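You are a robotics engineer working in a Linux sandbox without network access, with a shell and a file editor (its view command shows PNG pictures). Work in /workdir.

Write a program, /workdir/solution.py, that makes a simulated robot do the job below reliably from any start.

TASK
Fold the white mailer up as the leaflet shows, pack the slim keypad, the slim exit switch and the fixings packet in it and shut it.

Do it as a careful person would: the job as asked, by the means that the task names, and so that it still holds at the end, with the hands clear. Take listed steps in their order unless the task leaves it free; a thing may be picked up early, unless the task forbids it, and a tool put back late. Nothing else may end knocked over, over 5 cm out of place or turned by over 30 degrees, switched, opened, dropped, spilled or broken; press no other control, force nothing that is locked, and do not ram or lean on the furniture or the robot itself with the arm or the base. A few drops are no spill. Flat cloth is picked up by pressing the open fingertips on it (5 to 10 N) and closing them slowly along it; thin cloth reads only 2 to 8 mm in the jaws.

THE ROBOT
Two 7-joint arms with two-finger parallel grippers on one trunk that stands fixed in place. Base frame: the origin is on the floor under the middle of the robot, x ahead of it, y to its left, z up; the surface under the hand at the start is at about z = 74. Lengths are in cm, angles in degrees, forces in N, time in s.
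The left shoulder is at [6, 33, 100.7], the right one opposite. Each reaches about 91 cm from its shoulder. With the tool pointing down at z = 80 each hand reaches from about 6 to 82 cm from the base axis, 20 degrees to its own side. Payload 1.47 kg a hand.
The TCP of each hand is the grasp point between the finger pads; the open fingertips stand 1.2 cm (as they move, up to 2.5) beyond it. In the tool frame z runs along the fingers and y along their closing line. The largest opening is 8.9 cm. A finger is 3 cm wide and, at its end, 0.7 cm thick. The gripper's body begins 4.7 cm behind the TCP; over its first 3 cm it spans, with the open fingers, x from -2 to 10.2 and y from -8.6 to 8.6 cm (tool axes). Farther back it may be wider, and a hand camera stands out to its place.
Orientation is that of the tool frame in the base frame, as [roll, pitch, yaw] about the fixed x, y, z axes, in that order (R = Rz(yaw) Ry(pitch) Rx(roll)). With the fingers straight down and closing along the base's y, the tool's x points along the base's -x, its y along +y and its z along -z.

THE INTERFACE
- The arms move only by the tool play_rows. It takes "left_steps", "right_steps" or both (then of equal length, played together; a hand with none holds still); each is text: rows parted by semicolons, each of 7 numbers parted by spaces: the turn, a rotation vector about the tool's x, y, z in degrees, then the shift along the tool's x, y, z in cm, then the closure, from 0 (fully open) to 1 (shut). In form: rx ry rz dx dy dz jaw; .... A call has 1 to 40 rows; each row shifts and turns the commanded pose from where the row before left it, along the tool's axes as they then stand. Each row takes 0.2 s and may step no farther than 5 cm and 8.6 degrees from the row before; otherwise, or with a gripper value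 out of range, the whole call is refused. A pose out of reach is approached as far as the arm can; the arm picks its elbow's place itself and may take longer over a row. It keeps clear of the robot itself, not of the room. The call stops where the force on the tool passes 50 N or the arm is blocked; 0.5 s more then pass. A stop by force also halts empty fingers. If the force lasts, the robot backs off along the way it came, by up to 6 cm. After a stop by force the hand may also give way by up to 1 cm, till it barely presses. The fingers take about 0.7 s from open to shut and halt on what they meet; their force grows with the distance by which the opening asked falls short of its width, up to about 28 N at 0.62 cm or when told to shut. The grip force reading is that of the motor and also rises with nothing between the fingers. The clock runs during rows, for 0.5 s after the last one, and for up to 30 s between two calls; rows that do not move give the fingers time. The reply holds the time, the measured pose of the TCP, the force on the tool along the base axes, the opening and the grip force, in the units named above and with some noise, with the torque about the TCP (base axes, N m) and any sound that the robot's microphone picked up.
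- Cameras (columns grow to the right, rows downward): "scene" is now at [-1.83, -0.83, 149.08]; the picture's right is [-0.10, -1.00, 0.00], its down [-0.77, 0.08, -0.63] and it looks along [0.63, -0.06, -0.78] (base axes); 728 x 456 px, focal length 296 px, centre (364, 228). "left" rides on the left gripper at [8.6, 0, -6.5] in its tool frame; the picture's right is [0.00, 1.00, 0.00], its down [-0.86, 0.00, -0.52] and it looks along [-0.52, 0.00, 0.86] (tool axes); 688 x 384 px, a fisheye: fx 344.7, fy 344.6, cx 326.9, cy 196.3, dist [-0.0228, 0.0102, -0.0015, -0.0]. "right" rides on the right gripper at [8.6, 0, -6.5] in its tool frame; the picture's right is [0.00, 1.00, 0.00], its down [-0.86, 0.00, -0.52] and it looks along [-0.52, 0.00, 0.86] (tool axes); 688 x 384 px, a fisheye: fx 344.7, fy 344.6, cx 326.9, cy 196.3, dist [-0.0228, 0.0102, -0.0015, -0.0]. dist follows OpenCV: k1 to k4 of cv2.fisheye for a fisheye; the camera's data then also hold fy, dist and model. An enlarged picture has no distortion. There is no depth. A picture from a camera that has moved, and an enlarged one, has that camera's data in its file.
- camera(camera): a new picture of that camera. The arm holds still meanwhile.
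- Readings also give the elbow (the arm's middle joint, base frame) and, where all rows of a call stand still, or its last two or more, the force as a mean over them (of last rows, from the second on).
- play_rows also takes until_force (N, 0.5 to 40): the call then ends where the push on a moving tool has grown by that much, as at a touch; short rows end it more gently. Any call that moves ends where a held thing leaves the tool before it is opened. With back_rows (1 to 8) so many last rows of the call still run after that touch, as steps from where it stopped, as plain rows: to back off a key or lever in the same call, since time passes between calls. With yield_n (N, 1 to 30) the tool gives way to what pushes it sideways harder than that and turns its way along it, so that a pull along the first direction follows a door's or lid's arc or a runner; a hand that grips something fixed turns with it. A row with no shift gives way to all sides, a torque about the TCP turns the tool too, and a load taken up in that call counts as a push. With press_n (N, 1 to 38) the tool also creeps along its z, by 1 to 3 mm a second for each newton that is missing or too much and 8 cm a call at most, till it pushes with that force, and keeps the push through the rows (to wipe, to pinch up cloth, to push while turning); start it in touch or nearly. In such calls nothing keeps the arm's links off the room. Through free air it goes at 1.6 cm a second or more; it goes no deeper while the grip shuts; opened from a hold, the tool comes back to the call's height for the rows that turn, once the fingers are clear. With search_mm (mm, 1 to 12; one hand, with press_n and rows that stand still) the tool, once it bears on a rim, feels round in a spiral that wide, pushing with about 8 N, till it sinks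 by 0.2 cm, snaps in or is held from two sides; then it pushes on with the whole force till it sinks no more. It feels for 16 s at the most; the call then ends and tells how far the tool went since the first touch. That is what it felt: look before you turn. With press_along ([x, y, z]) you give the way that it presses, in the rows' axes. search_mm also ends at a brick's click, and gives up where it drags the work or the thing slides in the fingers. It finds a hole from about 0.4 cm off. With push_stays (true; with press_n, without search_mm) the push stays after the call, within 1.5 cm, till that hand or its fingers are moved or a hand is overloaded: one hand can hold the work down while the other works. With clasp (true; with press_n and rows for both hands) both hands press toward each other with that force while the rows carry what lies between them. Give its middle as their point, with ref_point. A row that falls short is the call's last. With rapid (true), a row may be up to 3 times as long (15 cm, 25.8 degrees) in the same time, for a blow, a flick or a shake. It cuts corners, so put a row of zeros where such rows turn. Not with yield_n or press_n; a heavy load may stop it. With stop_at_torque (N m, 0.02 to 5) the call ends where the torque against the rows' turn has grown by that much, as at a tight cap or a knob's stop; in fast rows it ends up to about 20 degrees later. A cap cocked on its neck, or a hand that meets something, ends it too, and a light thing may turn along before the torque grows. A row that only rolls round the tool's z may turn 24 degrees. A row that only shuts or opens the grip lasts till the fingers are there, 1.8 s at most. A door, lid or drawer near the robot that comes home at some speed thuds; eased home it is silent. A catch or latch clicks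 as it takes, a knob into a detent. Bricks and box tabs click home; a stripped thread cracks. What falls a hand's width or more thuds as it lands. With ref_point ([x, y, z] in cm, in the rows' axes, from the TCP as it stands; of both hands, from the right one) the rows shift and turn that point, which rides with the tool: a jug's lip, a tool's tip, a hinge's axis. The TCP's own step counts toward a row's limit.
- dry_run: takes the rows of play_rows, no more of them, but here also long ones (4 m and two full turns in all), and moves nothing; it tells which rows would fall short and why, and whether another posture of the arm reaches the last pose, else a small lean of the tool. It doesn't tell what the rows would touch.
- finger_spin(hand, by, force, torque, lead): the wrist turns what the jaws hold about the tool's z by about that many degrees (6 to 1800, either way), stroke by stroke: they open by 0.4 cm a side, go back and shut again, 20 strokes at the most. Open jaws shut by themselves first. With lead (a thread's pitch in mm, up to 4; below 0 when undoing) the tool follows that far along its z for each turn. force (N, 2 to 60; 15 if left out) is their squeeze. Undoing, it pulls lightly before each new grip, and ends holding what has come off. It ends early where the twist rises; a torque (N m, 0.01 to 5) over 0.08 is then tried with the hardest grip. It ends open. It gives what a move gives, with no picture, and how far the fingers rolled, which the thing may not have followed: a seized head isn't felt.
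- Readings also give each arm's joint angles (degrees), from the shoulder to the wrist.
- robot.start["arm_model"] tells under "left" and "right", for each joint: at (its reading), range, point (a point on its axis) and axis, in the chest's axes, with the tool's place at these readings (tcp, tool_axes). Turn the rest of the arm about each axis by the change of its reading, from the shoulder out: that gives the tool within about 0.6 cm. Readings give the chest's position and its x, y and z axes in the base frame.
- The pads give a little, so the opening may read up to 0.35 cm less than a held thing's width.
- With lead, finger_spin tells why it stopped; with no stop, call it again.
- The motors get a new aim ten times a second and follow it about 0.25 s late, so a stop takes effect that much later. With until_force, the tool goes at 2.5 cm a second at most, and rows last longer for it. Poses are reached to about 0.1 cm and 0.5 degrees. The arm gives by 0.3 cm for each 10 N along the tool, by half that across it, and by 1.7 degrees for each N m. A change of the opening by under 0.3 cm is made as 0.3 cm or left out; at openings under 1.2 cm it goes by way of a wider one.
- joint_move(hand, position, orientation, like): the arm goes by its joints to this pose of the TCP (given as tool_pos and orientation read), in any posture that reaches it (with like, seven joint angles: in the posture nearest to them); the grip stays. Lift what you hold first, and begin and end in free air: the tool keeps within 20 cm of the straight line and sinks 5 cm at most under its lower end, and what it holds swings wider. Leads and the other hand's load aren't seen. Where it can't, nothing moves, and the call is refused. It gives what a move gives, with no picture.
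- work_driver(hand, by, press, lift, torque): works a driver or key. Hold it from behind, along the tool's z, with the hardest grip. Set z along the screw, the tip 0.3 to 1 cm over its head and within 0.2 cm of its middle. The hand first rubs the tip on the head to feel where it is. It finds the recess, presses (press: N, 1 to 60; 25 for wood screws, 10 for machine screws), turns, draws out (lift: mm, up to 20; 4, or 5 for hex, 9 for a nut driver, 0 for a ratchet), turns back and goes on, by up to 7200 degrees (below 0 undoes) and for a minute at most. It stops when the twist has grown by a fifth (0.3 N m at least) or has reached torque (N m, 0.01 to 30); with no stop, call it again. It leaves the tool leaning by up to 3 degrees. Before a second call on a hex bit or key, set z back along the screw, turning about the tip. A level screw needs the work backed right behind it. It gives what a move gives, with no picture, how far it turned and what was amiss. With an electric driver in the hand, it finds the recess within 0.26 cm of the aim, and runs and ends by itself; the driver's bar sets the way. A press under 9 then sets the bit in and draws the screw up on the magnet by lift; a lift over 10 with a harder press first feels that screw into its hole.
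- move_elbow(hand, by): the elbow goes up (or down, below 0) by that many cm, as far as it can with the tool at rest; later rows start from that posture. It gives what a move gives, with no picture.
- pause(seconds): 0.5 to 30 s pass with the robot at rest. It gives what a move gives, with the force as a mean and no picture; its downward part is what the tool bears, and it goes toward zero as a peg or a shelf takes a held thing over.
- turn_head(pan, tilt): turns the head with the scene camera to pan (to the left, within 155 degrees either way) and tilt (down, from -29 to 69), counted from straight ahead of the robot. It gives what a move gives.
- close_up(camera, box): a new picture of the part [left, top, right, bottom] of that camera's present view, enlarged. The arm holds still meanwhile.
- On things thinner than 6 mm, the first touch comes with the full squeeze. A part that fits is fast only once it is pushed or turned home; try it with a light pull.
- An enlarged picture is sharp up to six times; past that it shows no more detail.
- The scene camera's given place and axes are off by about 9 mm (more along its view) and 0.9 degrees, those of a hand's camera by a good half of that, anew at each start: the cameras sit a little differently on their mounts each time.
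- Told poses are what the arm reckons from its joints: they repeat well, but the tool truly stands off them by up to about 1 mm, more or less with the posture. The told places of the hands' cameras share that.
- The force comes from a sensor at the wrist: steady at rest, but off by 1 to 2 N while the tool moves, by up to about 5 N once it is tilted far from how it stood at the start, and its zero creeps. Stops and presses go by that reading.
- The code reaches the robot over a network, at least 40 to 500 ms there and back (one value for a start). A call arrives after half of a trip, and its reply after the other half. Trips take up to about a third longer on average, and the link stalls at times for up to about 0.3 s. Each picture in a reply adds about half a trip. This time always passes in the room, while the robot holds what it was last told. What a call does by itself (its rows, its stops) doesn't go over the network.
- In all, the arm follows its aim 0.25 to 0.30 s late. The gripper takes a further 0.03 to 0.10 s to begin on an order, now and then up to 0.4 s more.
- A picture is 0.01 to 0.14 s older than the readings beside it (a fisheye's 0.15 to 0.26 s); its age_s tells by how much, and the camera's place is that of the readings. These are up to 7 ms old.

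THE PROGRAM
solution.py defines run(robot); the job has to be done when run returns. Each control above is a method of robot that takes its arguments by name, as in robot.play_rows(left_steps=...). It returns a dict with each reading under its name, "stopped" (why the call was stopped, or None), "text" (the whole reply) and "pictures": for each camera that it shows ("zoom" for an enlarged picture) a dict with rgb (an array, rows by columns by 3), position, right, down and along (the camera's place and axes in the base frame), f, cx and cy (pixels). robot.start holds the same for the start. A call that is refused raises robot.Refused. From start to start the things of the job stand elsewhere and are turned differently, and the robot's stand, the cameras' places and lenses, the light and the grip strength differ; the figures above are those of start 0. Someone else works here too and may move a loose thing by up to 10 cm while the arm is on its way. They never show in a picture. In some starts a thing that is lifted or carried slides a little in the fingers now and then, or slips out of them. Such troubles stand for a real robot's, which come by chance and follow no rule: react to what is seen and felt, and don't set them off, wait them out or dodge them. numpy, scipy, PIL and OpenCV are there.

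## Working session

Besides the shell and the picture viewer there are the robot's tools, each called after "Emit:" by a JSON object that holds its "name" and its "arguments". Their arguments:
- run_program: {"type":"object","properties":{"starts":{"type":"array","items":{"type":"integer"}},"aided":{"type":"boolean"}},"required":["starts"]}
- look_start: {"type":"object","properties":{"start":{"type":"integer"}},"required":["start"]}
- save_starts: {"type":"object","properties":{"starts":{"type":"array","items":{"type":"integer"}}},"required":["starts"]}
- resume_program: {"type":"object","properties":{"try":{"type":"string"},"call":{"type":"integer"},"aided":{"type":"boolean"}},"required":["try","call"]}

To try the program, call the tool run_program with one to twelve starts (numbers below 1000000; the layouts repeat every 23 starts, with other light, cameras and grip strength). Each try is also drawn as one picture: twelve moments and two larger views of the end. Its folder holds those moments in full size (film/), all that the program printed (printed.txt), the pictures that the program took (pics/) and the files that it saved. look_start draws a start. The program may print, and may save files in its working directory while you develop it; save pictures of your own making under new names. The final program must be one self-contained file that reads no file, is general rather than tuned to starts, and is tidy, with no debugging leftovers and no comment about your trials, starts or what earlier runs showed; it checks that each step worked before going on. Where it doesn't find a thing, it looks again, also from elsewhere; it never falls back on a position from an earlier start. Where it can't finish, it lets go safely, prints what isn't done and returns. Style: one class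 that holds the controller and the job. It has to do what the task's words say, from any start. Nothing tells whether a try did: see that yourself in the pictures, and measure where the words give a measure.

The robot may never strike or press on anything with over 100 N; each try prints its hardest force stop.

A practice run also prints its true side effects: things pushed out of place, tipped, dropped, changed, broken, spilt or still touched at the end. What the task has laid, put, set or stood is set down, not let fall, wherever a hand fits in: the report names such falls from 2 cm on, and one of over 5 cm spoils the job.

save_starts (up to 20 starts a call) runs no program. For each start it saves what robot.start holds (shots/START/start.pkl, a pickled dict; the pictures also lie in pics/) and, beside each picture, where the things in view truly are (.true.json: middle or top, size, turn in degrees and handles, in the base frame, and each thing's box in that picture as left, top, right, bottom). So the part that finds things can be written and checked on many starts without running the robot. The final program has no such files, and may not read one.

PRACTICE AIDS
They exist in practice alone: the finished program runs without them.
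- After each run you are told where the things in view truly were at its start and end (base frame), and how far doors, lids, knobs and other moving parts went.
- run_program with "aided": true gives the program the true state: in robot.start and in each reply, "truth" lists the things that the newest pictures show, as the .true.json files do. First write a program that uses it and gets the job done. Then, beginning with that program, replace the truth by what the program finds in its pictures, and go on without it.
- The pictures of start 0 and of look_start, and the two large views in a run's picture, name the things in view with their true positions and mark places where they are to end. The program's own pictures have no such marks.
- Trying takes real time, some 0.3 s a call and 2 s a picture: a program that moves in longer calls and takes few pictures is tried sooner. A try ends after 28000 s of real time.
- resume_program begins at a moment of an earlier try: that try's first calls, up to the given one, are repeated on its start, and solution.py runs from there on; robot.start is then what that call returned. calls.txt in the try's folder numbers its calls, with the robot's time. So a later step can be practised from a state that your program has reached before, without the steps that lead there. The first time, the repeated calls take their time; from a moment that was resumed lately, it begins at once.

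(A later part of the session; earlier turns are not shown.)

```bash
cd /workdir; python summ.py 058 | cut -c1-330
```

```text
## 058_start25 ['512', 't1375', 'clear_hands:1031'] cal  u -0.03 v -0.19 yaw 0.3 worst [-0.09, -0.36, 0.6] measfail 3 strokes 6 parks 1
   BW . 128 . 84 80 . FW 130>77 ears 140>83 146>87 141>83 145>86 OW 81>44 81>44 rollF [16.0, 18.5] clicks ['roll_side*2', 'roll_side*2'] wings 148>87 87>87/151>. flap 140>84
   ! 187 t496 raise_front:847 L[-2.0 -14.2 -4.2] F[-0.3 0.0 0.0] w0.00 g23 M 43.1 -7.8 -88.3 BW=80 left hand out of reach, approached as far as the arm can: row 4 (row 4: the arm would meet the robot's body; short by 0.3 cm and 0.0 degrees)  
   ! RETREAT Setback('a pose is out of reach') <188 t498 retreat/back_off:781
   ! 208 t548 raise_front:847 L[-1.8 -14.2 -4.2] F[-0.1 0.2 0.0] w0.00 g23 M 43.2 -7.8 -88.3 BW=79 left hand out of reach, approached as far as the arm can: row 4 (row 4: the arm would meet the robot's body; short by 0.3 cm and 0.0 degrees)  
   ! RETREAT Setback('a pose is out of reach') <209 t550 retreat/back_off:781
   !    JUMP slim exit switch [69.5, -40.6, 74.8] -> [69.8, -34.0, 74.8] yaw 90.0 tilt 0 <403 t1077 pack/pick:603
   ! RETREAT Setback('the exit switch is not in the fingers') <406 t1084 retreat/back_off:781
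   ! 407 t1086 retreat/back_off:781 L[-59.6 2.1 34.2] F[0.0 0.3 0.1] w8.63 g0 M 43.8 -7.6 -89.0 TF=-14 left hand out of reach, approached as far as the arm can: row 8 (row 8: joint 1, 6 at its end (1 is at the shoulder); short by 1.8 cm and 0.0  
   wood ['_side:9071.00', '_side:9071.00', '_wing:9941.00', '_wing:9941.00'] inhand ['-0.13', 's0.50', '-0.34', 's0.50', '0.34', 's0.20']
   frontslip 0.3 -0.7 lifts 4 curl 98>76 99>79 slack 0 drags 6 near 0 held ['87/86'] END ['FW=89.1 LOW=89.6 LWT=91.5 L=90.7 RBE=89.6 RFE=89.5 RIW=90.2 RLW=89.0 ROW=89.5 RWT=89.1 TF=88.9']
   P Setback in raising the front wall: a pose is out of reach.
Setback in raising the front wall: a pose is out of reach.
Setback in packing the exit switch: the exit switch is not in the fingers.
While drawing back: a pose is out of reach.
The mailer is folded, packed and shut.
## 058_start27 ['455', 't1109', 'clear_hands:1031'] cal  u -0.04 v -0.00 yaw 0.7 worst [-0.13, -0.18, 0.7] measfail 3 strokes 2 parks 0
   BW . 128 . 83 80 . FW 131>78 ears 143>85 145>86 142>84 144>85 OW 82>44 82>44 rollF [17.1, 18.7] clicks ['roll_side*2', 'roll_side*2'] wings 150>. 151>. flap 140>84
   ! 131 t317 raise_front:847 L[-1.8 -13.9 -4.1] F[-0.3 -0.1 0.0] w0.00 g21 M 43.0 -7.9 -87.4 BW=80 left hand out of reach, approached as far as the arm can: row 4 (row 4: the arm would meet the robot's body; short by 0.3 cm and 0.0 degrees)  
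   ! RETREAT Setback('a pose is out of reach') <132 t320 retreat/back_off:781
   ! 303 t759 pick/transfer:435 L[-44.2 17.9 15.9] F[0.1 -0.2 -0.3] w7.68 g0 M 43.7 -7.6 -87.9 LIW=86 LWT=93 RWT=93 left hand out of reach, approached as far as the arm can: row 15 (row 15: joint 1, 6 at its end (1 is at the shoulder); short by  
   ! RETREAT Setback('a pose is out of reach') <304 t761 retreat/back_off:781
   ! 305 t762 retreat/back_off:781 L[-44.3 17.7 16.5] F[0.2 -0.1 -0.5] w7.41 g0 M 43.7 -7.6 -88.0 LIW=86 LWT=93 left hand out of reach, approached as far as the arm can: row 4 (row 4: joint 1, 6 at its end (1 is at the shoulder); short by 1.6 cm 
   ! 307 t764 retreat/rise:1101 L[-44.3 17.5 17.7] F[0.3 -0.3 -0.4] w7.41 g0 M 43.7 -7.6 -88.0 LIW=86 LWT=93 left hand out of reach, approached as far as the arm can: row 1 (row 1: joint 1, 6 at its end (1 is at the shoulder); short by 1.3 cm an 
   ! 310 t770 settle_posture/transfer:435 L[-44.4 17.4 18.6] F[0.2 -0.3 -0.7] w7.41 g0 M 43.7 -7.6 -88.0 RIW=86 RWT=93 TF=-17 left hand out of reach, approached as far as the arm can: row 1 (row 1: joint 1, 6 at its end (1 is at the shoulder); s 
   ! RETREAT Setback('the thing has slipped from the fingers') <329 t806 retreat/back_off:781
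   wood ['_side:9071.00', '_side:9071.00', '_wing:9941.00', '_wing:9941.00'] inhand ['-0.49', 's0.30', '-0.41', 's0.60', '0.23', 's0.20']
   frontslip 0.2 -0.7 lifts 4 curl 99>80 94>94/99>78 slack 0 drags 7 near 0 held ['86/86'] END ['FW=89.1 LOW=89.6 LWT=92.8 L=90.5 RBE=89.6 RFE=89.5 RIW=86.4 RLW=89.0 ROW=89.6 RWT=92.9 TF=89.2']
   P raising the front wall: a pose is out of reach.
Setback in packing the keypad: a pose is out of reach.
While drawing back: a pose is out of reach.
While drawing back: a pose is out of reach.
Setback in packing the keypad: the thing has slipped from the fingers.
The mailer is folded, packed and shut.
## 058_start28 ['556', 't1316', 'aside/transfer:435'] cal  u -0.07 v -0.03 yaw -0.4 worst [2.4, -0.19, -0.4] measfail 0 strokes 2 parks 1
   BW . 128 . 83 80 . FW 130>77 ears 141>83 145>86 140>83 144>85 OW 81>44 82>44 rollF [16.8, 16.4] clicks ['roll_side*2', 'roll_side*2'] wings 150>. 149>. flap 139>103
   ! RETREAT Setback('the thing has slipped from the fingers') <341 t825 retreat/back_off:781
   !    JUMP white mailer [44.3, -8.1, 74.1] -> [44.1, 4.6, 74.1] yaw -89.0 tilt 0 <392 t919 pack:680
   !    JUMP slim keypad [43.6, -2.3, 75.1] -> [43.2, 10.2, 75.1] yaw -88.0 tilt 0 <392 t919 pack:680
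   !    JUMP slim exit switch [43.9, -14.1, 75.1] -> [43.6, -1.6, 75.1] yaw 92.0 tilt 0 <392 t919 pack:680
   ! RETREAT Setback('the fixings packet does not go in') <394 t923 retreat/put_back:1085
   ! 470 t1120 fold_flap:1007 R[-2.4 12.5 14.4] F[1.0 0.9 4.0] w0.28 g21 M 44.0 4.6 -89.0 L=-52 TF=126 right hand out of reach, approached as far as the arm can: row 3 (row 3: the arm would meet the robot's body; short by 0.8 cm and 3.0 degrees) 
   ! RETREAT Setback('a pose is out of reach') <471 t1122 retreat/back_off:781
   ! 471 t1122 retreat/back_off:781 R[-2.4 12.3 14.7] F[-1.0 -1.2 1.3] w4.51 g0 M 44.0 4.6 -89.0 L=-42 TF=103 right hand out of reach, approached as far as the arm can: row 4 (row 4: the arm would meet the robot's body; short by 1.7 cm and 0.0 d 
   ! 474 t1126 retreat/rise:1101 R[-2.4 12.2 18.2] F[-1.0 -0.8 0.7] w4.48 g0 M 44.0 4.6 -88.9 L=-32 TF=84 right hand out of reach, approached as far as the arm can: row 2 (row 2: the arm would meet the robot's body; short by 1.0 cm and 0.0 degre 
   ! 476 t1128 settle_posture/transfer:435 R[-2.4 12.2 18.2] F[-0.9 -0.4 0.1] w4.48 g0 M 44.0 4.6 -88.9 L=-32 TF=84 right hand out of reach, approached as far as the arm can: row 1 (row 1: the arm would meet the robot's body; short by 3.2 cm and 
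   !    JUMP white mailer [44.0, 4.6, 74.1] -> [55.8, 0.2, 74.1] yaw -131.0 tilt 0 <477 t1135 retreat/settle_posture:445
   !    JUMP slim keypad [43.2, 10.3, 75.1] -> [58.7, 5.2, 75.1] yaw -130.0 tilt 0 <477 t1135 retreat/settle_posture:445
   !    JUMP slim exit switch [43.5, -1.5, 75.1] -> [50.6, -3.5, 75.1] yaw 49.0 tilt 0 <477 t1135 retreat/settle_posture:445
   !    JUMP fixings packet [44.6, 4.6, 75.1] -> [55.3, 0.9, 75.1] yaw 50.0 tilt 0 <477 t1135 retreat/settle_posture:445
   ! RETREAT Setback('the hand has missed the rim') <491 t1169 retreat/back_off:781
   ! 504 t1202 change_hold/hold_rim:768 L[-24.4 -3.0 14.4] F[-0.2 -0.2 -0.3] w6.05 g0 M 55.7 0.1 -131.0 L=-30 TF=80 left hand out of reach, approached as far as the arm can: row 32 (row 32: the arm is stretched; short by 1.4 cm and 7.0 degrees)  
   ! RETREAT Setback('a pose is out of reach') <505 t1204 retreat/back_off:781
   ! 506 t1206 retreat/back_off:781 L[-24.4 -3.2 15.1] F[-0.2 -0.3 -0.3] w6.05 g0 M 55.7 0.1 -131.0 L=-30 TF=80 left hand out of reach, approached as far as the arm can: row 4 (row 4: the arm is stretched; short by 1.7 cm and 0.0 degrees)  
   ! 508 t1208 retreat/rise:1101 L[-24.3 -3.3 16.1] F[-0.2 -0.3 -0.4] w6.05 g0 M 55.7 0.1 -131.0 L=-30 TF=80 left hand out of reach, approached as far as the arm can: row 1 (row 1: the arm is stretched; short by 1.2 cm and 0.0 degrees)  
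   ! 511 t1213 settle_posture/transfer:435 L[-24.2 -3.5 17.2] F[-0.2 -0.2 -0.3] w6.05 g0 M 55.7 0.1 -131.0 L=-30 TF=80 left hand out of reach, approached as far as the arm can: row 1 (row 1: the arm is stretched; short by 2.4 cm and 0.0 degrees) 
   ! 518 t1234 change_hold/hold_rim:768 L[-23.9 -2.9 14.2] F[0.1 -0.2 -0.4] w5.98 g0 M 55.7 0.1 -131.0 L=-30 TF=80 left hand out of reach, approached as far as the arm can: row 32 (row 32: the arm is stretched; short by 1.3 cm and 7.0 degrees)  
   ! RETREAT Setback('a pose is out of reach') <519 t1236 retreat/back_off:781
   ! 520 t1238 retreat/back_off:781 L[-24.0 -3.1 14.8] F[-0.2 -0.2 -0.5] w5.98 g0 M 55.7 0.1 -131.0 L=-30 TF=80 left hand out of reach, approached as far as the arm can: row 4 (row 4: the arm is stretched; short by 1.9 cm and 0.0 degrees)  
   ! 522 t1240 retreat/rise:1101 L[-23.9 -3.1 15.5] F[-0.4 -0.2 -0.2] w5.98 g0 M 55.7 0.1 -131.0 L=-30 TF=80 left hand out of reach, approached as far as the arm can: row 1 (row 1: the arm is stretched; short by 1.6 cm and 0.0 degrees)  
   ! 525 t1244 settle_posture/transfer:435 L[-23.8 -3.2 16.2] F[-0.2 -0.1 -0.3] w5.98 g0 M 55.7 0.1 -131.0 L=-30 TF=80 left hand out of reach, approached as far as the arm can: row 1 (row 1: the arm is stretched; short by 2.9 cm and 0.0 degrees) 
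   ! 532 t1264 change_hold/hold_rim:768 L[-23.9 -3.0 14.3] F[0.1 -1.3 0.0] w6.12 g0 M 55.7 0.1 -131.0 L=-30 TF=80 left hand out of reach, approached as far as the arm can: row 32 (row 32: the arm is stretched; short by 1.2 cm and 6.0 degrees)  
   ! RETREAT Setback('a pose is out of reach') <533 t1267 retreat/back_off:781
   ! 534 t1268 retreat/back_off:781 L[-23.8 -3.1 14.6] F[-0.2 -0.2 -0.2] w6.12 g0 M 55.7 0.1 -131.0 L=-30 TF=80 left hand out of reach, approached as far as the arm can: row 4 (row 4: the arm is stretched; short by 2.0 cm and 0.0 degrees)  
   ! 536 t1270 retreat/rise:1101 L[-23.9 -3.3 15.3] F[-0.4 -0.3 -0.5] w6.12 g0 M 55.7 0.1 -131.0 L=-30 TF=80 left hand out of reach, approached as far as the arm can: row 1 (row 1: the arm is stretched; short by 1.6 cm and 0.0 degrees)  
   ! 539 t1275 settle_posture/transfer:435 L[-23.7 -3.4 17.1] F[-0.1 -0.5 -0.3] w6.12 g0 M 55.7 0.1 -131.0 L=-30 TF=80 left hand out of reach, approached as far as the arm can: row 1 (row 1: the arm is stretched; short by 1.9 cm and 0.0 degrees) 
   ! 546 t1295 change_hold/hold_rim:768 L[-23.9 -3.0 14.2] F[0.1 -0.4 -0.3] w5.98 g0 M 55.7 0.1 -131.0 L=-30 TF=80 left hand out of reach, approached as far as the arm can: row 32 (row 32: the arm is stretched; short by 1.3 cm and 7.0 degrees)  
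   ! RETREAT Setback('a pose is out of reach') <547 t1298 retreat/back_off:781
   ! 548 t1299 retreat/back_off:781 L[-23.9 -3.1 14.7] F[-0.2 -0.6 -0.4] w5.98 g0 M 55.7 0.1 -131.0 L=-30 TF=80 left hand out of reach, approached as far as the arm can: row 4 (row 4: the arm is stretched; short by 1.9 cm and 0.0 degrees)  
   ! 550 t1301 retreat/rise:1101 L[-23.9 -3.2 15.3] F[-0.1 -0.2 -0.5] w5.98 g0 M 55.7 0.1 -131.0 L=-30 TF=80 left hand out of reach, approached as far as the arm can: row 1 (row 1: the arm is stretched; short by 1.6 cm and 0.0 degrees)  
   ! 553 t1305 settle_posture/transfer:435 L[-23.8 -3.3 15.9] F[-0.0 -0.4 -0.6] w5.98 g0 M 55.7 0.1 -131.0 L=-30 TF=80 left hand out of reach, approached as far as the arm can: row 1 (row 1: the arm is stretched; short by 3.1 cm and 0.0 degrees) 
   wood ['_side:9071.00', '_side:9071.00', '_wing:9941.00', '_wing:9941.00', 'ind_again0.07', 'hold_rim0.07'] inhand ['-0.16', 's0.55', '-0.22', 's0.75', '-0.28', 's0.60', '0.25', 's-0.60', '0.11', 's-0.15']
   frontslip 0.5 -0.9 lifts 4 curl 99>79 99>78 slack 0 drags 6 near 0 held ['./87'] END []
   P e drawing back: a pose is out of reach.
While drawing back: a pose is out of reach.
Setback in folding the tuck flap: a pose is out of reach.
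While drawing back: a pose is out of reach.
While drawing back: a pose is out of reach.
Not done: folding the tuck flap, shutting the lid, clearing the hands.
## 058_start37 ['169', 't329', 'aside/transfer:435'] cal - worst  measfail 0 strokes 0 parks 0
   BW  FW  ears - - - - OW  rollF [0, 0] clicks [] wings  flap 
   !    JUMP white mailer [55.3, -2.8, 74.1] -> [52.4, -0.2, 74.2] yaw -117.0 tilt 0 <26 t54 pick/draw_near:573
   !    JUMP fixings packet [87.2, -21.6, 74.8] -> [77.5, -21.5, 74.8] yaw 126.0 tilt 0 <26 t54 pick/draw_near:573
   !    JUMP white mailer [52.4, -0.2, 74.1] -> [48.5, 5.0, 74.1] yaw -130.0 tilt 0 <30 t63 pick/draw_near:573
   !    JUMP fixings packet [77.5, -21.5, 74.8] -> [67.7, -21.6, 74.8] yaw 125.0 tilt 0 <30 t63 pick/draw_near:573
   ! RETREAT Setback('the fingers came down on the fixings packet') <40 t84 retreat/back_off:781
   ! RETREAT Setback('the fingers came down on the fixings packet') <64 t130 retreat/back_off:781
   ! RETREAT Setback('the fingers came down on the fixings packet') <88 t175 retreat/back_off:781
   ! RETREAT Setback('the fingers came down on the fixings packet') <112 t220 retreat/back_off:781
   ! RETREAT Setback('the fingers came down on the fixings packet') <136 t265 retreat/back_off:781
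   ! RETREAT Setback('the fingers came down on the fixings packet') <160 t310 retreat/back_off:781
   wood [] inhand []
   P he right front ear, raising the right side, rolling the right side in, raising the left side, rolling the left side in, packing the keypad, packing the exit switch, packing the fixings packet, folding the left wing, folding the right wing, folding the tuck flap, shutting the lid, clearing the hands.
## 058_start40 ['406', 't1069', 'aside/transfer:435'] cal  u 0.01 v -0.03 yaw 0.7 worst [0.21, -0.16, 0.8] measfail 0 strokes 2 parks 1
   BW . 128 . 84 80 . FW 127>75 ears 142>84 144>85 141>84 144>85 OW 81>44 rollF [19.1, 0] clicks ['tabs*1'] wings  flap 
   ! RETREAT Setback('the tabs have not clicked home') <256 t642 retreat/back_off:781
   ! RETREAT Setback('the side has not rolled in') <285 t732 retreat/back_off:781
   ! RETREAT Setback('the side does not give way') <312 t811 retreat/back_off:781
   ! RETREAT Setback('the side does not give way') <339 t890 retreat/back_off:781
   ! RETREAT Setback('the side has not rolled in') <368 t969 retreat/back_off:781
   ! RETREAT Setback('the side has not rolled in') <397 t1050 retreat/back_off:781
   wood ['_side:9071.00'] inhand []
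   frontslip 0.4 -0.9 lifts 2 curl 73>64 slack 6 drags 5 near 0 held ['83/87'] END []
   P e in: the side has not rolled in.
Not done: rolling the right side in, raising the left side, rolling the left side in, packing the keypad, packing the exit switch, packing the fixings packet, folding the left wing, folding the right wing, folding the tuck flap, shutting the lid, clearing the hands.
## 058_start42 ['472', 't1197', 'clear_hands:1031'] cal  u 0.01 v -0.11 yaw 0.3 worst [0.16, -0.19, 0.7] measfail 1 strokes 4 parks 1
   BW . 129 . 83 79 . FW 128>76 ears 142>84 146>86 142>84 144>85 OW 82>44 83>45 rollF [14.8, 17.8] clicks ['roll_side*2', 'roll_side*2'] wings 150>. 152>. flap 138>83
   ! RETREAT Setback('the thing has slipped from the fingers') <323 t841 retreat/back_off:781
   !    JUMP slim exit switch [65.0, -40.4, 74.8] -> [59.1, -34.9, 74.8] yaw -89.0 tilt 0 <363 t916 pack/pick:603
   ! RETREAT Setback('the exit switch is not in the fingers') <366 t922 retreat/back_off:781
   wood ['_side:9071.00', '_side:9071.00', '_wing:9941.00', '_wing:9941.00'] inhand ['-0.3', 's0.55', '-0.32', 's0.45', '0.22', 's0.15']
   frontslip 0.5 -1.1 lifts 3 curl 86>70 84>84/99>78 slack 0 drags 6 near 0 held ['83/86'] END ['BW=91.2 FW=89.1 LWT=91.6 L=90.7 RBE=89.6 RFE=89.5 RIW=95.7 RLW=89.6 ROW=89.6 RWT=83.6 TF=88.9']
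   P Setback in packing the keypad: the thing has slipped from the fingers.
Setback in packing the exit switch: the exit switch is not in the fingers.
The mailer is folded, packed and shut.
```

```bash
cd /workdir && wc -l prog.py && sed -n 1,420p prog.py
```

```text
1137 prog.py
"""Folds a roll-end mailer from its flat blank, packs three things in it and shuts it.

The mailer's frame has its origin in the middle of the base panel, on the table: u runs to the right,
v towards the lid and z up. `side` is +1 for the right half and -1 for the left. Lengths are in cm,
angles in degrees, forces in N.
"""
import re
from contextlib import suppress

import cv2
import numpy as np
from scipy.ndimage import gaussian_filter1d, map_coordinates
from scipy.optimize import least_squares
from scipy.spatial.transform import Rotation as Rot

SIDE = {'left': -1, 'right': 1}
OTHER = {'left': 'right', 'right': 'left'}
SHOULDER = {'left': (6, 33, 100.7), 'right': (6, -33, 100.7)}
U, V, Z = np.eye(3)
DOWN = -Z
OPEN = 8.88
TABLE = 74.0
ITEMS = {'keypad': (4.4, 9.6), 'exit switch': (4.2, 8.6), 'fixings packet': (4.6, 7.0)}
HALF_OUTLINE = [(0, -12.2), (10, -12.2), (13.6, -11.95), (15.7, -10.6), (15.7, -6.3), (16.4, -6.3), (16.6, -5.9),
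                (23, -5.55), (23, 5.55), (16.6, 5.9), (16.4, 6.3), (15.7, 6.3), (15.7, 10.55), (13.6, 11.9), (9.3, 12.2),
                (11, 13.1), (14.4, 17.5), (14.4, 21.8), (9.2, 23.5), (8.7, 24.3), (8.7, 28), (7, 29.7)]
OUTLINE = np.array(HALF_OUTLINE + [(-u, v) for u, v in HALF_OUTLINE[:0:-1]])
PIVOT = np.array([0.0, 6.0])
BENCH_Y = -7.0
MARKS = {'keypad': ('dark', 12), 'exit switch': ('green', 2), 'fixings packet': ('orange', 5)}
TRIES = 6


class Setback(Exception):
    """A step has not worked."""


# ---------------------------------------------------------------- geometry

def vec(*numbers):
    return np.array(numbers, float)


def unit(v):
    return np.asarray(v, float) / np.linalg.norm(v)


def sind(angle):
    return np.sin(np.radians(angle))


def cosd(angle):
    return np.cos(np.radians(angle))


def wrap(angle):
    return (angle + 180) % 360 - 180


def turn_z(angle):
    return Rot.from_euler('z', angle, degrees=True).as_matrix()


def placed(points, pose):
    """Points of the mailer's frame in the base frame, for a pose (x, y, yaw) of the mailer."""
    return np.asarray(points, float) @ turn_z(pose[2]).T + (pose[0], pose[1], TABLE)


def axes(z, x):
    z = unit(z)
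    x = unit(x - z * np.dot(x, z))
    return np.c_[x, np.cross(z, x), z]


def lean(direction, angle):
    """A tool axis that points down, with the fingertips leading in a direction."""
    return DOWN * cosd(angle) + direction * sind(angle)


def ray(angle):
    """The direction of a panel that has tipped from upright towards the front of the box."""
    return Z * cosd(angle) - V * sind(angle)


def tip_length(width):
    """How far the fingertips stand beyond the TCP."""
    return np.sqrt(5.5 ** 2 - (width / 2 - 0.9) ** 2) - 3.004


def split(hand, frame):
    """An orientation as a lean and a heading, the heading within the wrist's range."""
    axis = np.cross(DOWN, frame[:, 2])
    tilt = axis / max(np.linalg.norm(axis), 1e-9) * np.arccos(np.clip(-frame[2, 2], -1, 1))
    x = Rot.from_rotvec(-tilt).apply(frame[:, 0])
    middle = 45 * SIDE[hand]
    return np.r_[tilt, np.radians(middle + wrap(np.degrees(np.arctan2(x[1], x[0])) - middle))]


def join(parts):
    return Rot.from_rotvec(parts[:3]).as_matrix() @ axes(DOWN, vec(np.cos(parts[3]), np.sin(parts[3]), 0))


def over_table(place, height, heading, width, pitch=0, roll=0):
    """A waypoint (TCP, orientation, opening) with the fingertips' middle over a place on the table."""
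    frame = axes(DOWN, vec(cosd(heading), sind(heading), 0)) @ Rot.from_euler('yx', (-pitch, roll), degrees=True).as_matrix()
    return vec(place[0], place[1], TABLE + height) - frame[:, 2] * tip_length(width), frame, width


def stretch(hand, waypoint):
    """How much of its length the arm needs for a waypoint, as a fraction."""
    point, frame, _ = waypoint
    arm = point - 26.5 * frame[:, 2] - SHOULDER[hand]
    along = arm @ frame[:, 2]
    return np.hypot(along, np.linalg.norm(arm - along * frame[:, 2]) - 7.6) / 62.5


# ---------------------------------------------------------------- pictures

def edge_points(*edges):
    """Rows of (point, outward direction, run) along edges of the mailer's right half, and their mirror images."""
    rows = []
    for start, end, out in edges:
        run = vec(*end) - start
        rows += [(p, unit(out), unit(run)) for p in np.linspace(start, end, 2 + int(np.linalg.norm(run) / 0.4))]
    return np.r_[rows, np.array(rows) * (-1, 1, 1)]


def flat(start, end):
    return (*start, 0.2), (*end, 0.2), (end[1] - start[1], start[0] - end[0], 0)


SIDE_EDGES = edge_points(flat((17.2, -5.86), (22.5, -5.57)), flat((23, -1.6), (23, 1.6)), flat((22.5, 5.58), (17.2, 5.87)))
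FRONT_EDGES = edge_points(flat((1.7, -12.2), (9.5, -12.2)), flat((15.72, -10.2), (15.72, -6.8)))
BACK_EDGES = edge_points(flat((15.72, 6.8), (15.72, 10.2)), flat((14.39, 18), (14.39, 21.3)), flat((13.9, 21.92), (10, 23.26)),
                         flat((8.73, 24.8), (8.73, 27.6)), flat((6.2, 29.68), (0.3, 29.68)))
BLANK_EDGES = np.r_[SIDE_EDGES, FRONT_EDGES, BACK_EDGES]
FOOT_EDGES = edge_points(((0.2, -6.25, 0.05), (9.4, -6.25, 0.05), (0, -1, -1)))
RIM_EDGES = edge_points(((10.42, -5.5, 6.25), (10.42, 4.5, 6.25), U))


def project(picture, points, fix):
    """Pixels of points of the base frame; `fix` is the camera's mounting error (turn, shift)."""
    seen = (points - picture['position']) @ np.c_[picture['right'], picture['down'], picture['along']]
    x, y, z = np.moveaxis((seen - fix[3:]) @ Rot.from_rotvec(fix[:3], degrees=True).as_matrix(), -1, 0)
    if picture.get('model') == 'fisheye':
        radius = np.hypot(x, y) + 1e-9
        angle = np.arctan2(radius, z)
        scale = angle * np.polyval([*picture['dist'][::-1], 1], angle ** 2) / radius
    else:
        scale = 1 / np.maximum(z, 1e-3)
    return np.stack([picture['cx'] + picture['f'] * scale * x, picture['cy'] + picture.get('fy', picture['f']) * scale * y], -1)


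def tones(rgb):
    red, green, blue = np.moveaxis(np.log(rgb.astype(np.float32) + 4), -1, 0)
    return np.stack([red - green, green - blue, green], -1)


def wood_tone(picture):
    whole = tones(picture['rgb'][::4, ::4])
    warm = whole[(whole[..., 0] + whole[..., 1] > 0.48) & (whole[..., 2] > 3.8)]
    if not len(warm):
        raise Setback('the table is not in view')
    return np.median(warm, 0)


def whiteness(picture):
    """An image that is near 0 on wood, lit or shaded, and near 1 on the white card."""
    red, yellow, bright = wood_tone(picture)
    return picture['rgb'] @ vec(-np.exp(-red - yellow), 0, 1) * 1.35 / np.exp(bright)


def colours(picture, fix, points, last_row=None):
    """Colour classes at a table of points of the base frame, told apart by how they differ from the wood."""
    pixels = project(picture, points, fix).astype(np.float32)
    rgb = cv2.GaussianBlur(picture['rgb'], (0, 0), 0.7)
    seen = (pixels >= 0).all(-1) & (pixels < (rgb.shape[1] - 1, last_row or rgb.shape[0] - 1)).all(-1)
    red, yellow, bright = np.moveaxis(tones(cv2.remap(rgb, pixels, None, cv2.INTER_LINEAR)) - wood_tone(picture), -1, 0)
    plain = red + yellow < -0.35
    wood = (abs(red) < 0.16) & ~plain
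    classes = dict(wood=wood, lit_wood=wood & (bright > -0.3), green=red < -0.6, orange=red > 0.22,
                   dark=plain & (bright < -0.6), light=plain & (bright >= -0.6))
    return {name: (mask & seen).astype(np.float32) for name, mask in classes.items()}


def lattice(low, high, cell, height=0.0):
    """A level table of points, with its rows along the first axis."""
    first, second = np.meshgrid(np.arange(low[0], high[0], cell), np.arange(low[1], high[1], cell), indexing='ij')
    return np.dstack([first, second, np.full(first.shape, height)])


def plan_view(picture, fix, low, high, height, cell, last_row=None):
    points = lattice(low, high, cell, TABLE + height)
    return dict(colours(picture, fix, points, last_row), grid=points[..., :2], cell=cell)


def filled(shape, polygons):
    """A mask of polygons whose corners are given as (row, column)."""
    mask = np.zeros(shape, np.uint8)
    for corners in polygons:
        cv2.fillPoly(mask, [np.round(corners[:, ::-1] * 16).astype(np.int32)], 1, shift=4)
    return mask


def match(view, inside, around, polygon, angles, allowed=1):
    """The best (score, place, angle) for a polygon that is filled with one map and ringed by another."""
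    cell, best = view['cell'], (-np.inf, None, None)
    half = int((np.linalg.norm(polygon, axis=1).max() + 1.5) / cell)
    ring = cv2.getStructuringElement(cv2.MORPH_ELLIPSE, (2 * int(1.2 / cell) + 1,) * 2)
    for angle in angles:
        body = filled((2 * half + 1,) * 2, [polygon @ turn_z(angle)[:2, :2].T / cell + half])
        score = allowed * sum(cv2.filter2D(image, -1, mask / np.float32(mask.sum()), borderType=cv2.BORDER_CONSTANT)
                              for image, mask in ((inside, body), (around, cv2.dilate(body, ring) - body)))
        cell_at = np.unravel_index(score.argmax(), score.shape)
        if score[cell_at] > best[0]:
            best = score[cell_at], view['grid'][cell_at], angle
    return best


def rectangle(length, width):
    return vec(length, width) / 2 * [(1, 1), (-1, 1), (-1, -1), (1, -1)]


def match_item(view, name, angles, allowed=1):
    """The place of a thing and the direction of its long side, or None."""
    inside, around = {'keypad': (1.25 * view['dark'], -1.5 * view['dark']),
                      'exit switch': (0.9 * view['light'] + 2 * view['green'], -view['light'] - view['orange']),
                      'fixings packet': (1.6 * view['orange'] + 0.6 * view['light'], -1.6 * view['orange'])}[name]
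    score, place, angle = match(view, inside, around, rectangle(*ITEMS[name][::-1]), angles, allowed)
    return (place, angle) if score > 0.6 else None


def match_blank(view):
    score, place, yaw = match(view, view['light'] - view['wood'], view['wood'] - 0.5 * view['light'],
                              OUTLINE - PIVOT, range(-180, 180, 3))
    if score < 0.9:
        raise Setback('the flat mailer is not in view')
    return vec(*place - turn_z(yaw)[:2, :2] @ PIVOT, yaw)


def find_edges(picture, fix, edges, pose, reach):
    """Where the white card ends near its expected edges: the edge points, their pixels and weights from pixels to cm."""
    steps = np.linspace(-reach - 0.4, reach + 0.4, 61)
    pixels = project(picture, placed(edges[:, None, 0] + steps[:, None] * edges[:, None, 1], pose), fix)
    white = map_coordinates(whiteness(picture), [pixels[..., 1], pixels[..., 0]], order=1, cval=np.nan)
    pitch = np.median(np.linalg.norm(pixels[:, 31] - pixels[:, 30], axis=1))
    fall = -gaussian_filter1d(white, max(1.0, 1 / pitch), order=1)
    span = int(np.ceil(0.35 / (steps[1] - steps[0])))
    rows = np.flatnonzero(np.isfinite(white).all(1))
    k = fall[rows, span:-span].argmax(1) + span
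    before, peak, after = (fall[rows, k + i] for i in (-1, 0, 1))
    offset = np.interp(k + 0.5 * (before - after) / np.minimum(before + after - 2 * peak, -1e-9), np.arange(61), steps)
    good = (white[rows, k - span] > 1.3 * white[rows, k + span].clip(0) + 0.2) & (peak >= np.maximum(before, after))
    edges = edges[rows[good]]
    spots = edges[:, 0] + offset[good, None] * edges[:, 1]
    pixel, out, run = (project(picture, placed(spots + d, pose), fix) for d in (0, 0.1 * edges[:, 1], 0.1 * edges[:, 2]))
    across = (run - pixel)[:, ::-1] * (1, -1)
    return edges, pixel, across * 0.1 / np.sum(across * (out - pixel), 1, keepdims=True)


def misses(picture, fix, found, pose):
    edges, pixel, weight = found
    return np.sum((project(picture, placed(edges[:, 0], pose), fix) - pixel) * weight, 1)


def adjust(views, pose, fixes, free=(), scatter=0.08):
    """The mailer's pose, and the errors of the cameras in `free`, that best suit views (camera, picture, found edges)."""
    def unpack(x):
        return x[:3], {**fixes, **dict(zip(free, x[3:].reshape(-1, 6)))}

    def residuals(x):
        trial, fix = unpack(x)
        miss = np.concatenate([misses(picture, fix[camera], found, trial) for camera, picture, found in views]) / scatter
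        return np.r_[scatter * np.sign(miss) * np.sqrt(np.log1p(miss ** 2)), 0.12 * x[3:], 0.02 * (x[:3] - pose)]
    return unpack(least_squares(residuals, np.concatenate([pose, *[fixes[camera] for camera in free]]), max_nfev=40).x)


def align(camera, picture, edges, pose, fixes, free=(), reaches=(1.6, 0.7, 0.35)):
    """Draws the model's edges onto those of one picture; gives the pose, the camera errors and the edges that agree."""
    for reach in reaches:
        found = find_edges(picture, fixes[camera], edges, pose, reach)
        pose, fixes = adjust([(camera, picture, found)], pose, fixes, free, reach / 5)
    good = abs(misses(picture, fixes[camera], found, pose)) < 0.15
    return pose, fixes, [part[good] for part in found]


def search(picture, fix, edges, pose):
    """The pose, within a wide range around a given one, at which the edges best part the card from its ground."""
    white = cv2.GaussianBlur(whiteness(picture).clip(0, 0.5), (0, 0), 1.5)
    shifts, best = lattice((-13, -13), (13, 13), 0.5).reshape(-1, 1, 3), (-np.inf, None)
    for turn in range(-36, 37, 3):
        inner, outer = (cv2.remap(white, project(picture, placed(edges[::2, 0] + gap * edges[::2, 1], pose + (0, 0, turn)) + shifts, fix)
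                                  .astype(np.float32), None, cv2.INTER_LINEAR) for gap in (-0.6, 0.6))
        score = (inner - outer).mean(1)
        if score.max() > best[0]:
            best = score.max(), pose + shifts[score.argmax(), 0] + (0, 0, turn)
    return best[1]


class MailerJob:
    """The controller of the two arms, and the job."""

    def __init__(self, robot):
        self.robot = robot
        self.now = robot.start
        self.scene = robot.start['pictures']['scene']
        self.width = {hand: min(self.now[hand + '_width'], OPEN) for hand in SIDE}
        self.fixes = {camera: np.zeros(6) for camera in ('scene', 'left', 'right')}
        self.pose = vec(0, 0, 0)
        self.edges = BLANK_EDGES
        self.calibrated = False
        self.bench = None
        self.holder = None
        self.carrier = None
        self.origin = None
        self.progress = set()

    # ------------------------------------------------------------ readings

    def take(self, reply):
        self.now = reply
        self.progress.update(re.findall('^heard.*(click)', reply['text'], re.MULTILINE))
        return reply

    def tool(self, hand):
        return vec(*self.now[hand + '_tool_pos']), Rot.from_euler('xyz', self.now[hand + '_orientation'], degrees=True).as_matrix()

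    def tip(self, hand):
        """The middle of the fingertips in the mailer's frame."""
        point, frame = self.tool(hand)
        return (point + frame[:, 2] * tip_length(self.opening(hand)) - placed((0, 0, 0), self.pose)) @ turn_z(self.pose[2])

    def force(self, hand):
        return vec(*self.now[hand + '_contact_force']) @ turn_z(self.pose[2])

    def opening(self, hand):
        return self.now[hand + '_width']

    def wait(self, seconds):
        self.take(self.robot.pause(seconds=seconds))

    # ------------------------------------------------------------ motion

    def at(self, point, z, x, width=0.0, pad=None):
        """A waypoint with the fingertips' middle, or the tip of the pad on the side `pad`, at a point of the mailer's frame."""
        frame = axes(z, x)
        offset = frame[:, 2] * tip_length(width)
        if pad is not None:
            offset = offset + frame[:, 1] * np.sign(frame[:, 1] @ pad) * width / 2
        return placed(point - offset, self.pose), turn_z(self.pose[2]) @ frame, width

    def moved(self, waypoint, by):
        return waypoint[0] + turn_z(self.pose[2]) @ by, *waypoint[1:]

    def here(self, hand, by=(0, 0, 0), width=None):
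        return self.moved((*self.tool(hand), self.width[hand] if width is None else width), by)

    def subdivide(self, paths, step, turn):
        """Equally many poses for each hand, none farther from the one before than a step and a turn."""
        last = {hand: self.here(hand) for hand in paths}
        poses = {hand: [] for hand in paths}
        for i in range(max(map(len, paths.values()))):
            goal = {hand: path[min(i, len(path) - 1)] for hand, path in paths.items()}
            ends = {hand: (split(hand, last[hand][1]), split(hand, goal[hand][1])) for hand in paths}
            size = max(max(np.linalg.norm(goal[hand][0] - last[hand][0]) / step,
                           np.degrees(np.linalg.norm((b - a)[:3]) + abs(b - a)[3]) / turn) for hand, (a, b) in ends.items())
            for t in np.linspace(0, 1, max(1, int(np.ceil(size - 1e-6))) + 1)[1:]:
                for hand, (a, b) in ends.items():
                    point, width = ((1 - t) * last[hand][k] + t * goal[hand][k] for k in (0, 2))
                    poses[hand].append((point, join(a + t * (b - a)), width))
            last = goal
        return poses

    def rows(self, hand, poses):
        point, frame = self.tool(hand)
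        rows = []
        for goal, turned, width in poses:
            row = *Rot.from_matrix(frame.T @ turned).as_rotvec(degrees=True), *(goal - point) @ frame, np.clip(1 - width / OPEN, 0, 1)
            rows.append(' '.join('%.4f' % number for number in row))
            point, frame = goal, turned
        return ';'.join(rows)

    def move_both(self, paths, step=4.0, turn=8.0, **options):
        """Plays paths of waypoints; True if a touch that was asked for ended them."""
        while all(paths.values()):
            poses = self.subdivide(paths, step, turn)
            reply = self.take(self.robot.play_rows(**{hand + '_steps': self.rows(hand, poses[hand][:40]) for hand in poses}, **options))
            stop = reply['stopped'] or ''
            row = re.search(r'row (\d+)', stop)
            done = min(int(row.group(1)) if row else 40, 40, *map(len, poses.values()))
            self.width.update({hand: poses[hand][max(done, 1) - 1][2] for hand in poses})
            if 'out of reach' in reply['text']:
                raise Setback('a pose is out of reach')
            if 'as much as was asked' in stop:
                return True
            if stop and 'held thing' not in stop:
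                raise Setback(stop)
            if self.carrier and self.now[self.carrier + '_grasp_force'] < 3:
                self.carrier = None
                raise Setback('the thing has slipped from the fingers')
            paths = {hand: path[done:] for hand, path in poses.items()}
        return False

    def move(self, hand, *path, **options):
        return self.move_both({hand: list(path)}, **options)

    def shift(self, hand, by, **options):
        return self.move(hand, self.here(hand, by), **options)

    def touch(self, hand, depth=2.0, force=3.0):
        if not self.shift(hand, DOWN * depth, step=0.25, until_force=force):
            raise Setback('the hand met nothing')

    def along(self, hand, direction):
        return [float(c) for c in turn_z(self.pose[2]) @ unit(direction) @ self.tool(hand)[1]]

    def press(self, hand, force, direction=DOWN, rows=3, **options):
        self.move(hand, *[self.here(hand)] * rows, press_n=force, press_along=self.along(hand, direction), **options)

    def ease_off(self, *hands):
```

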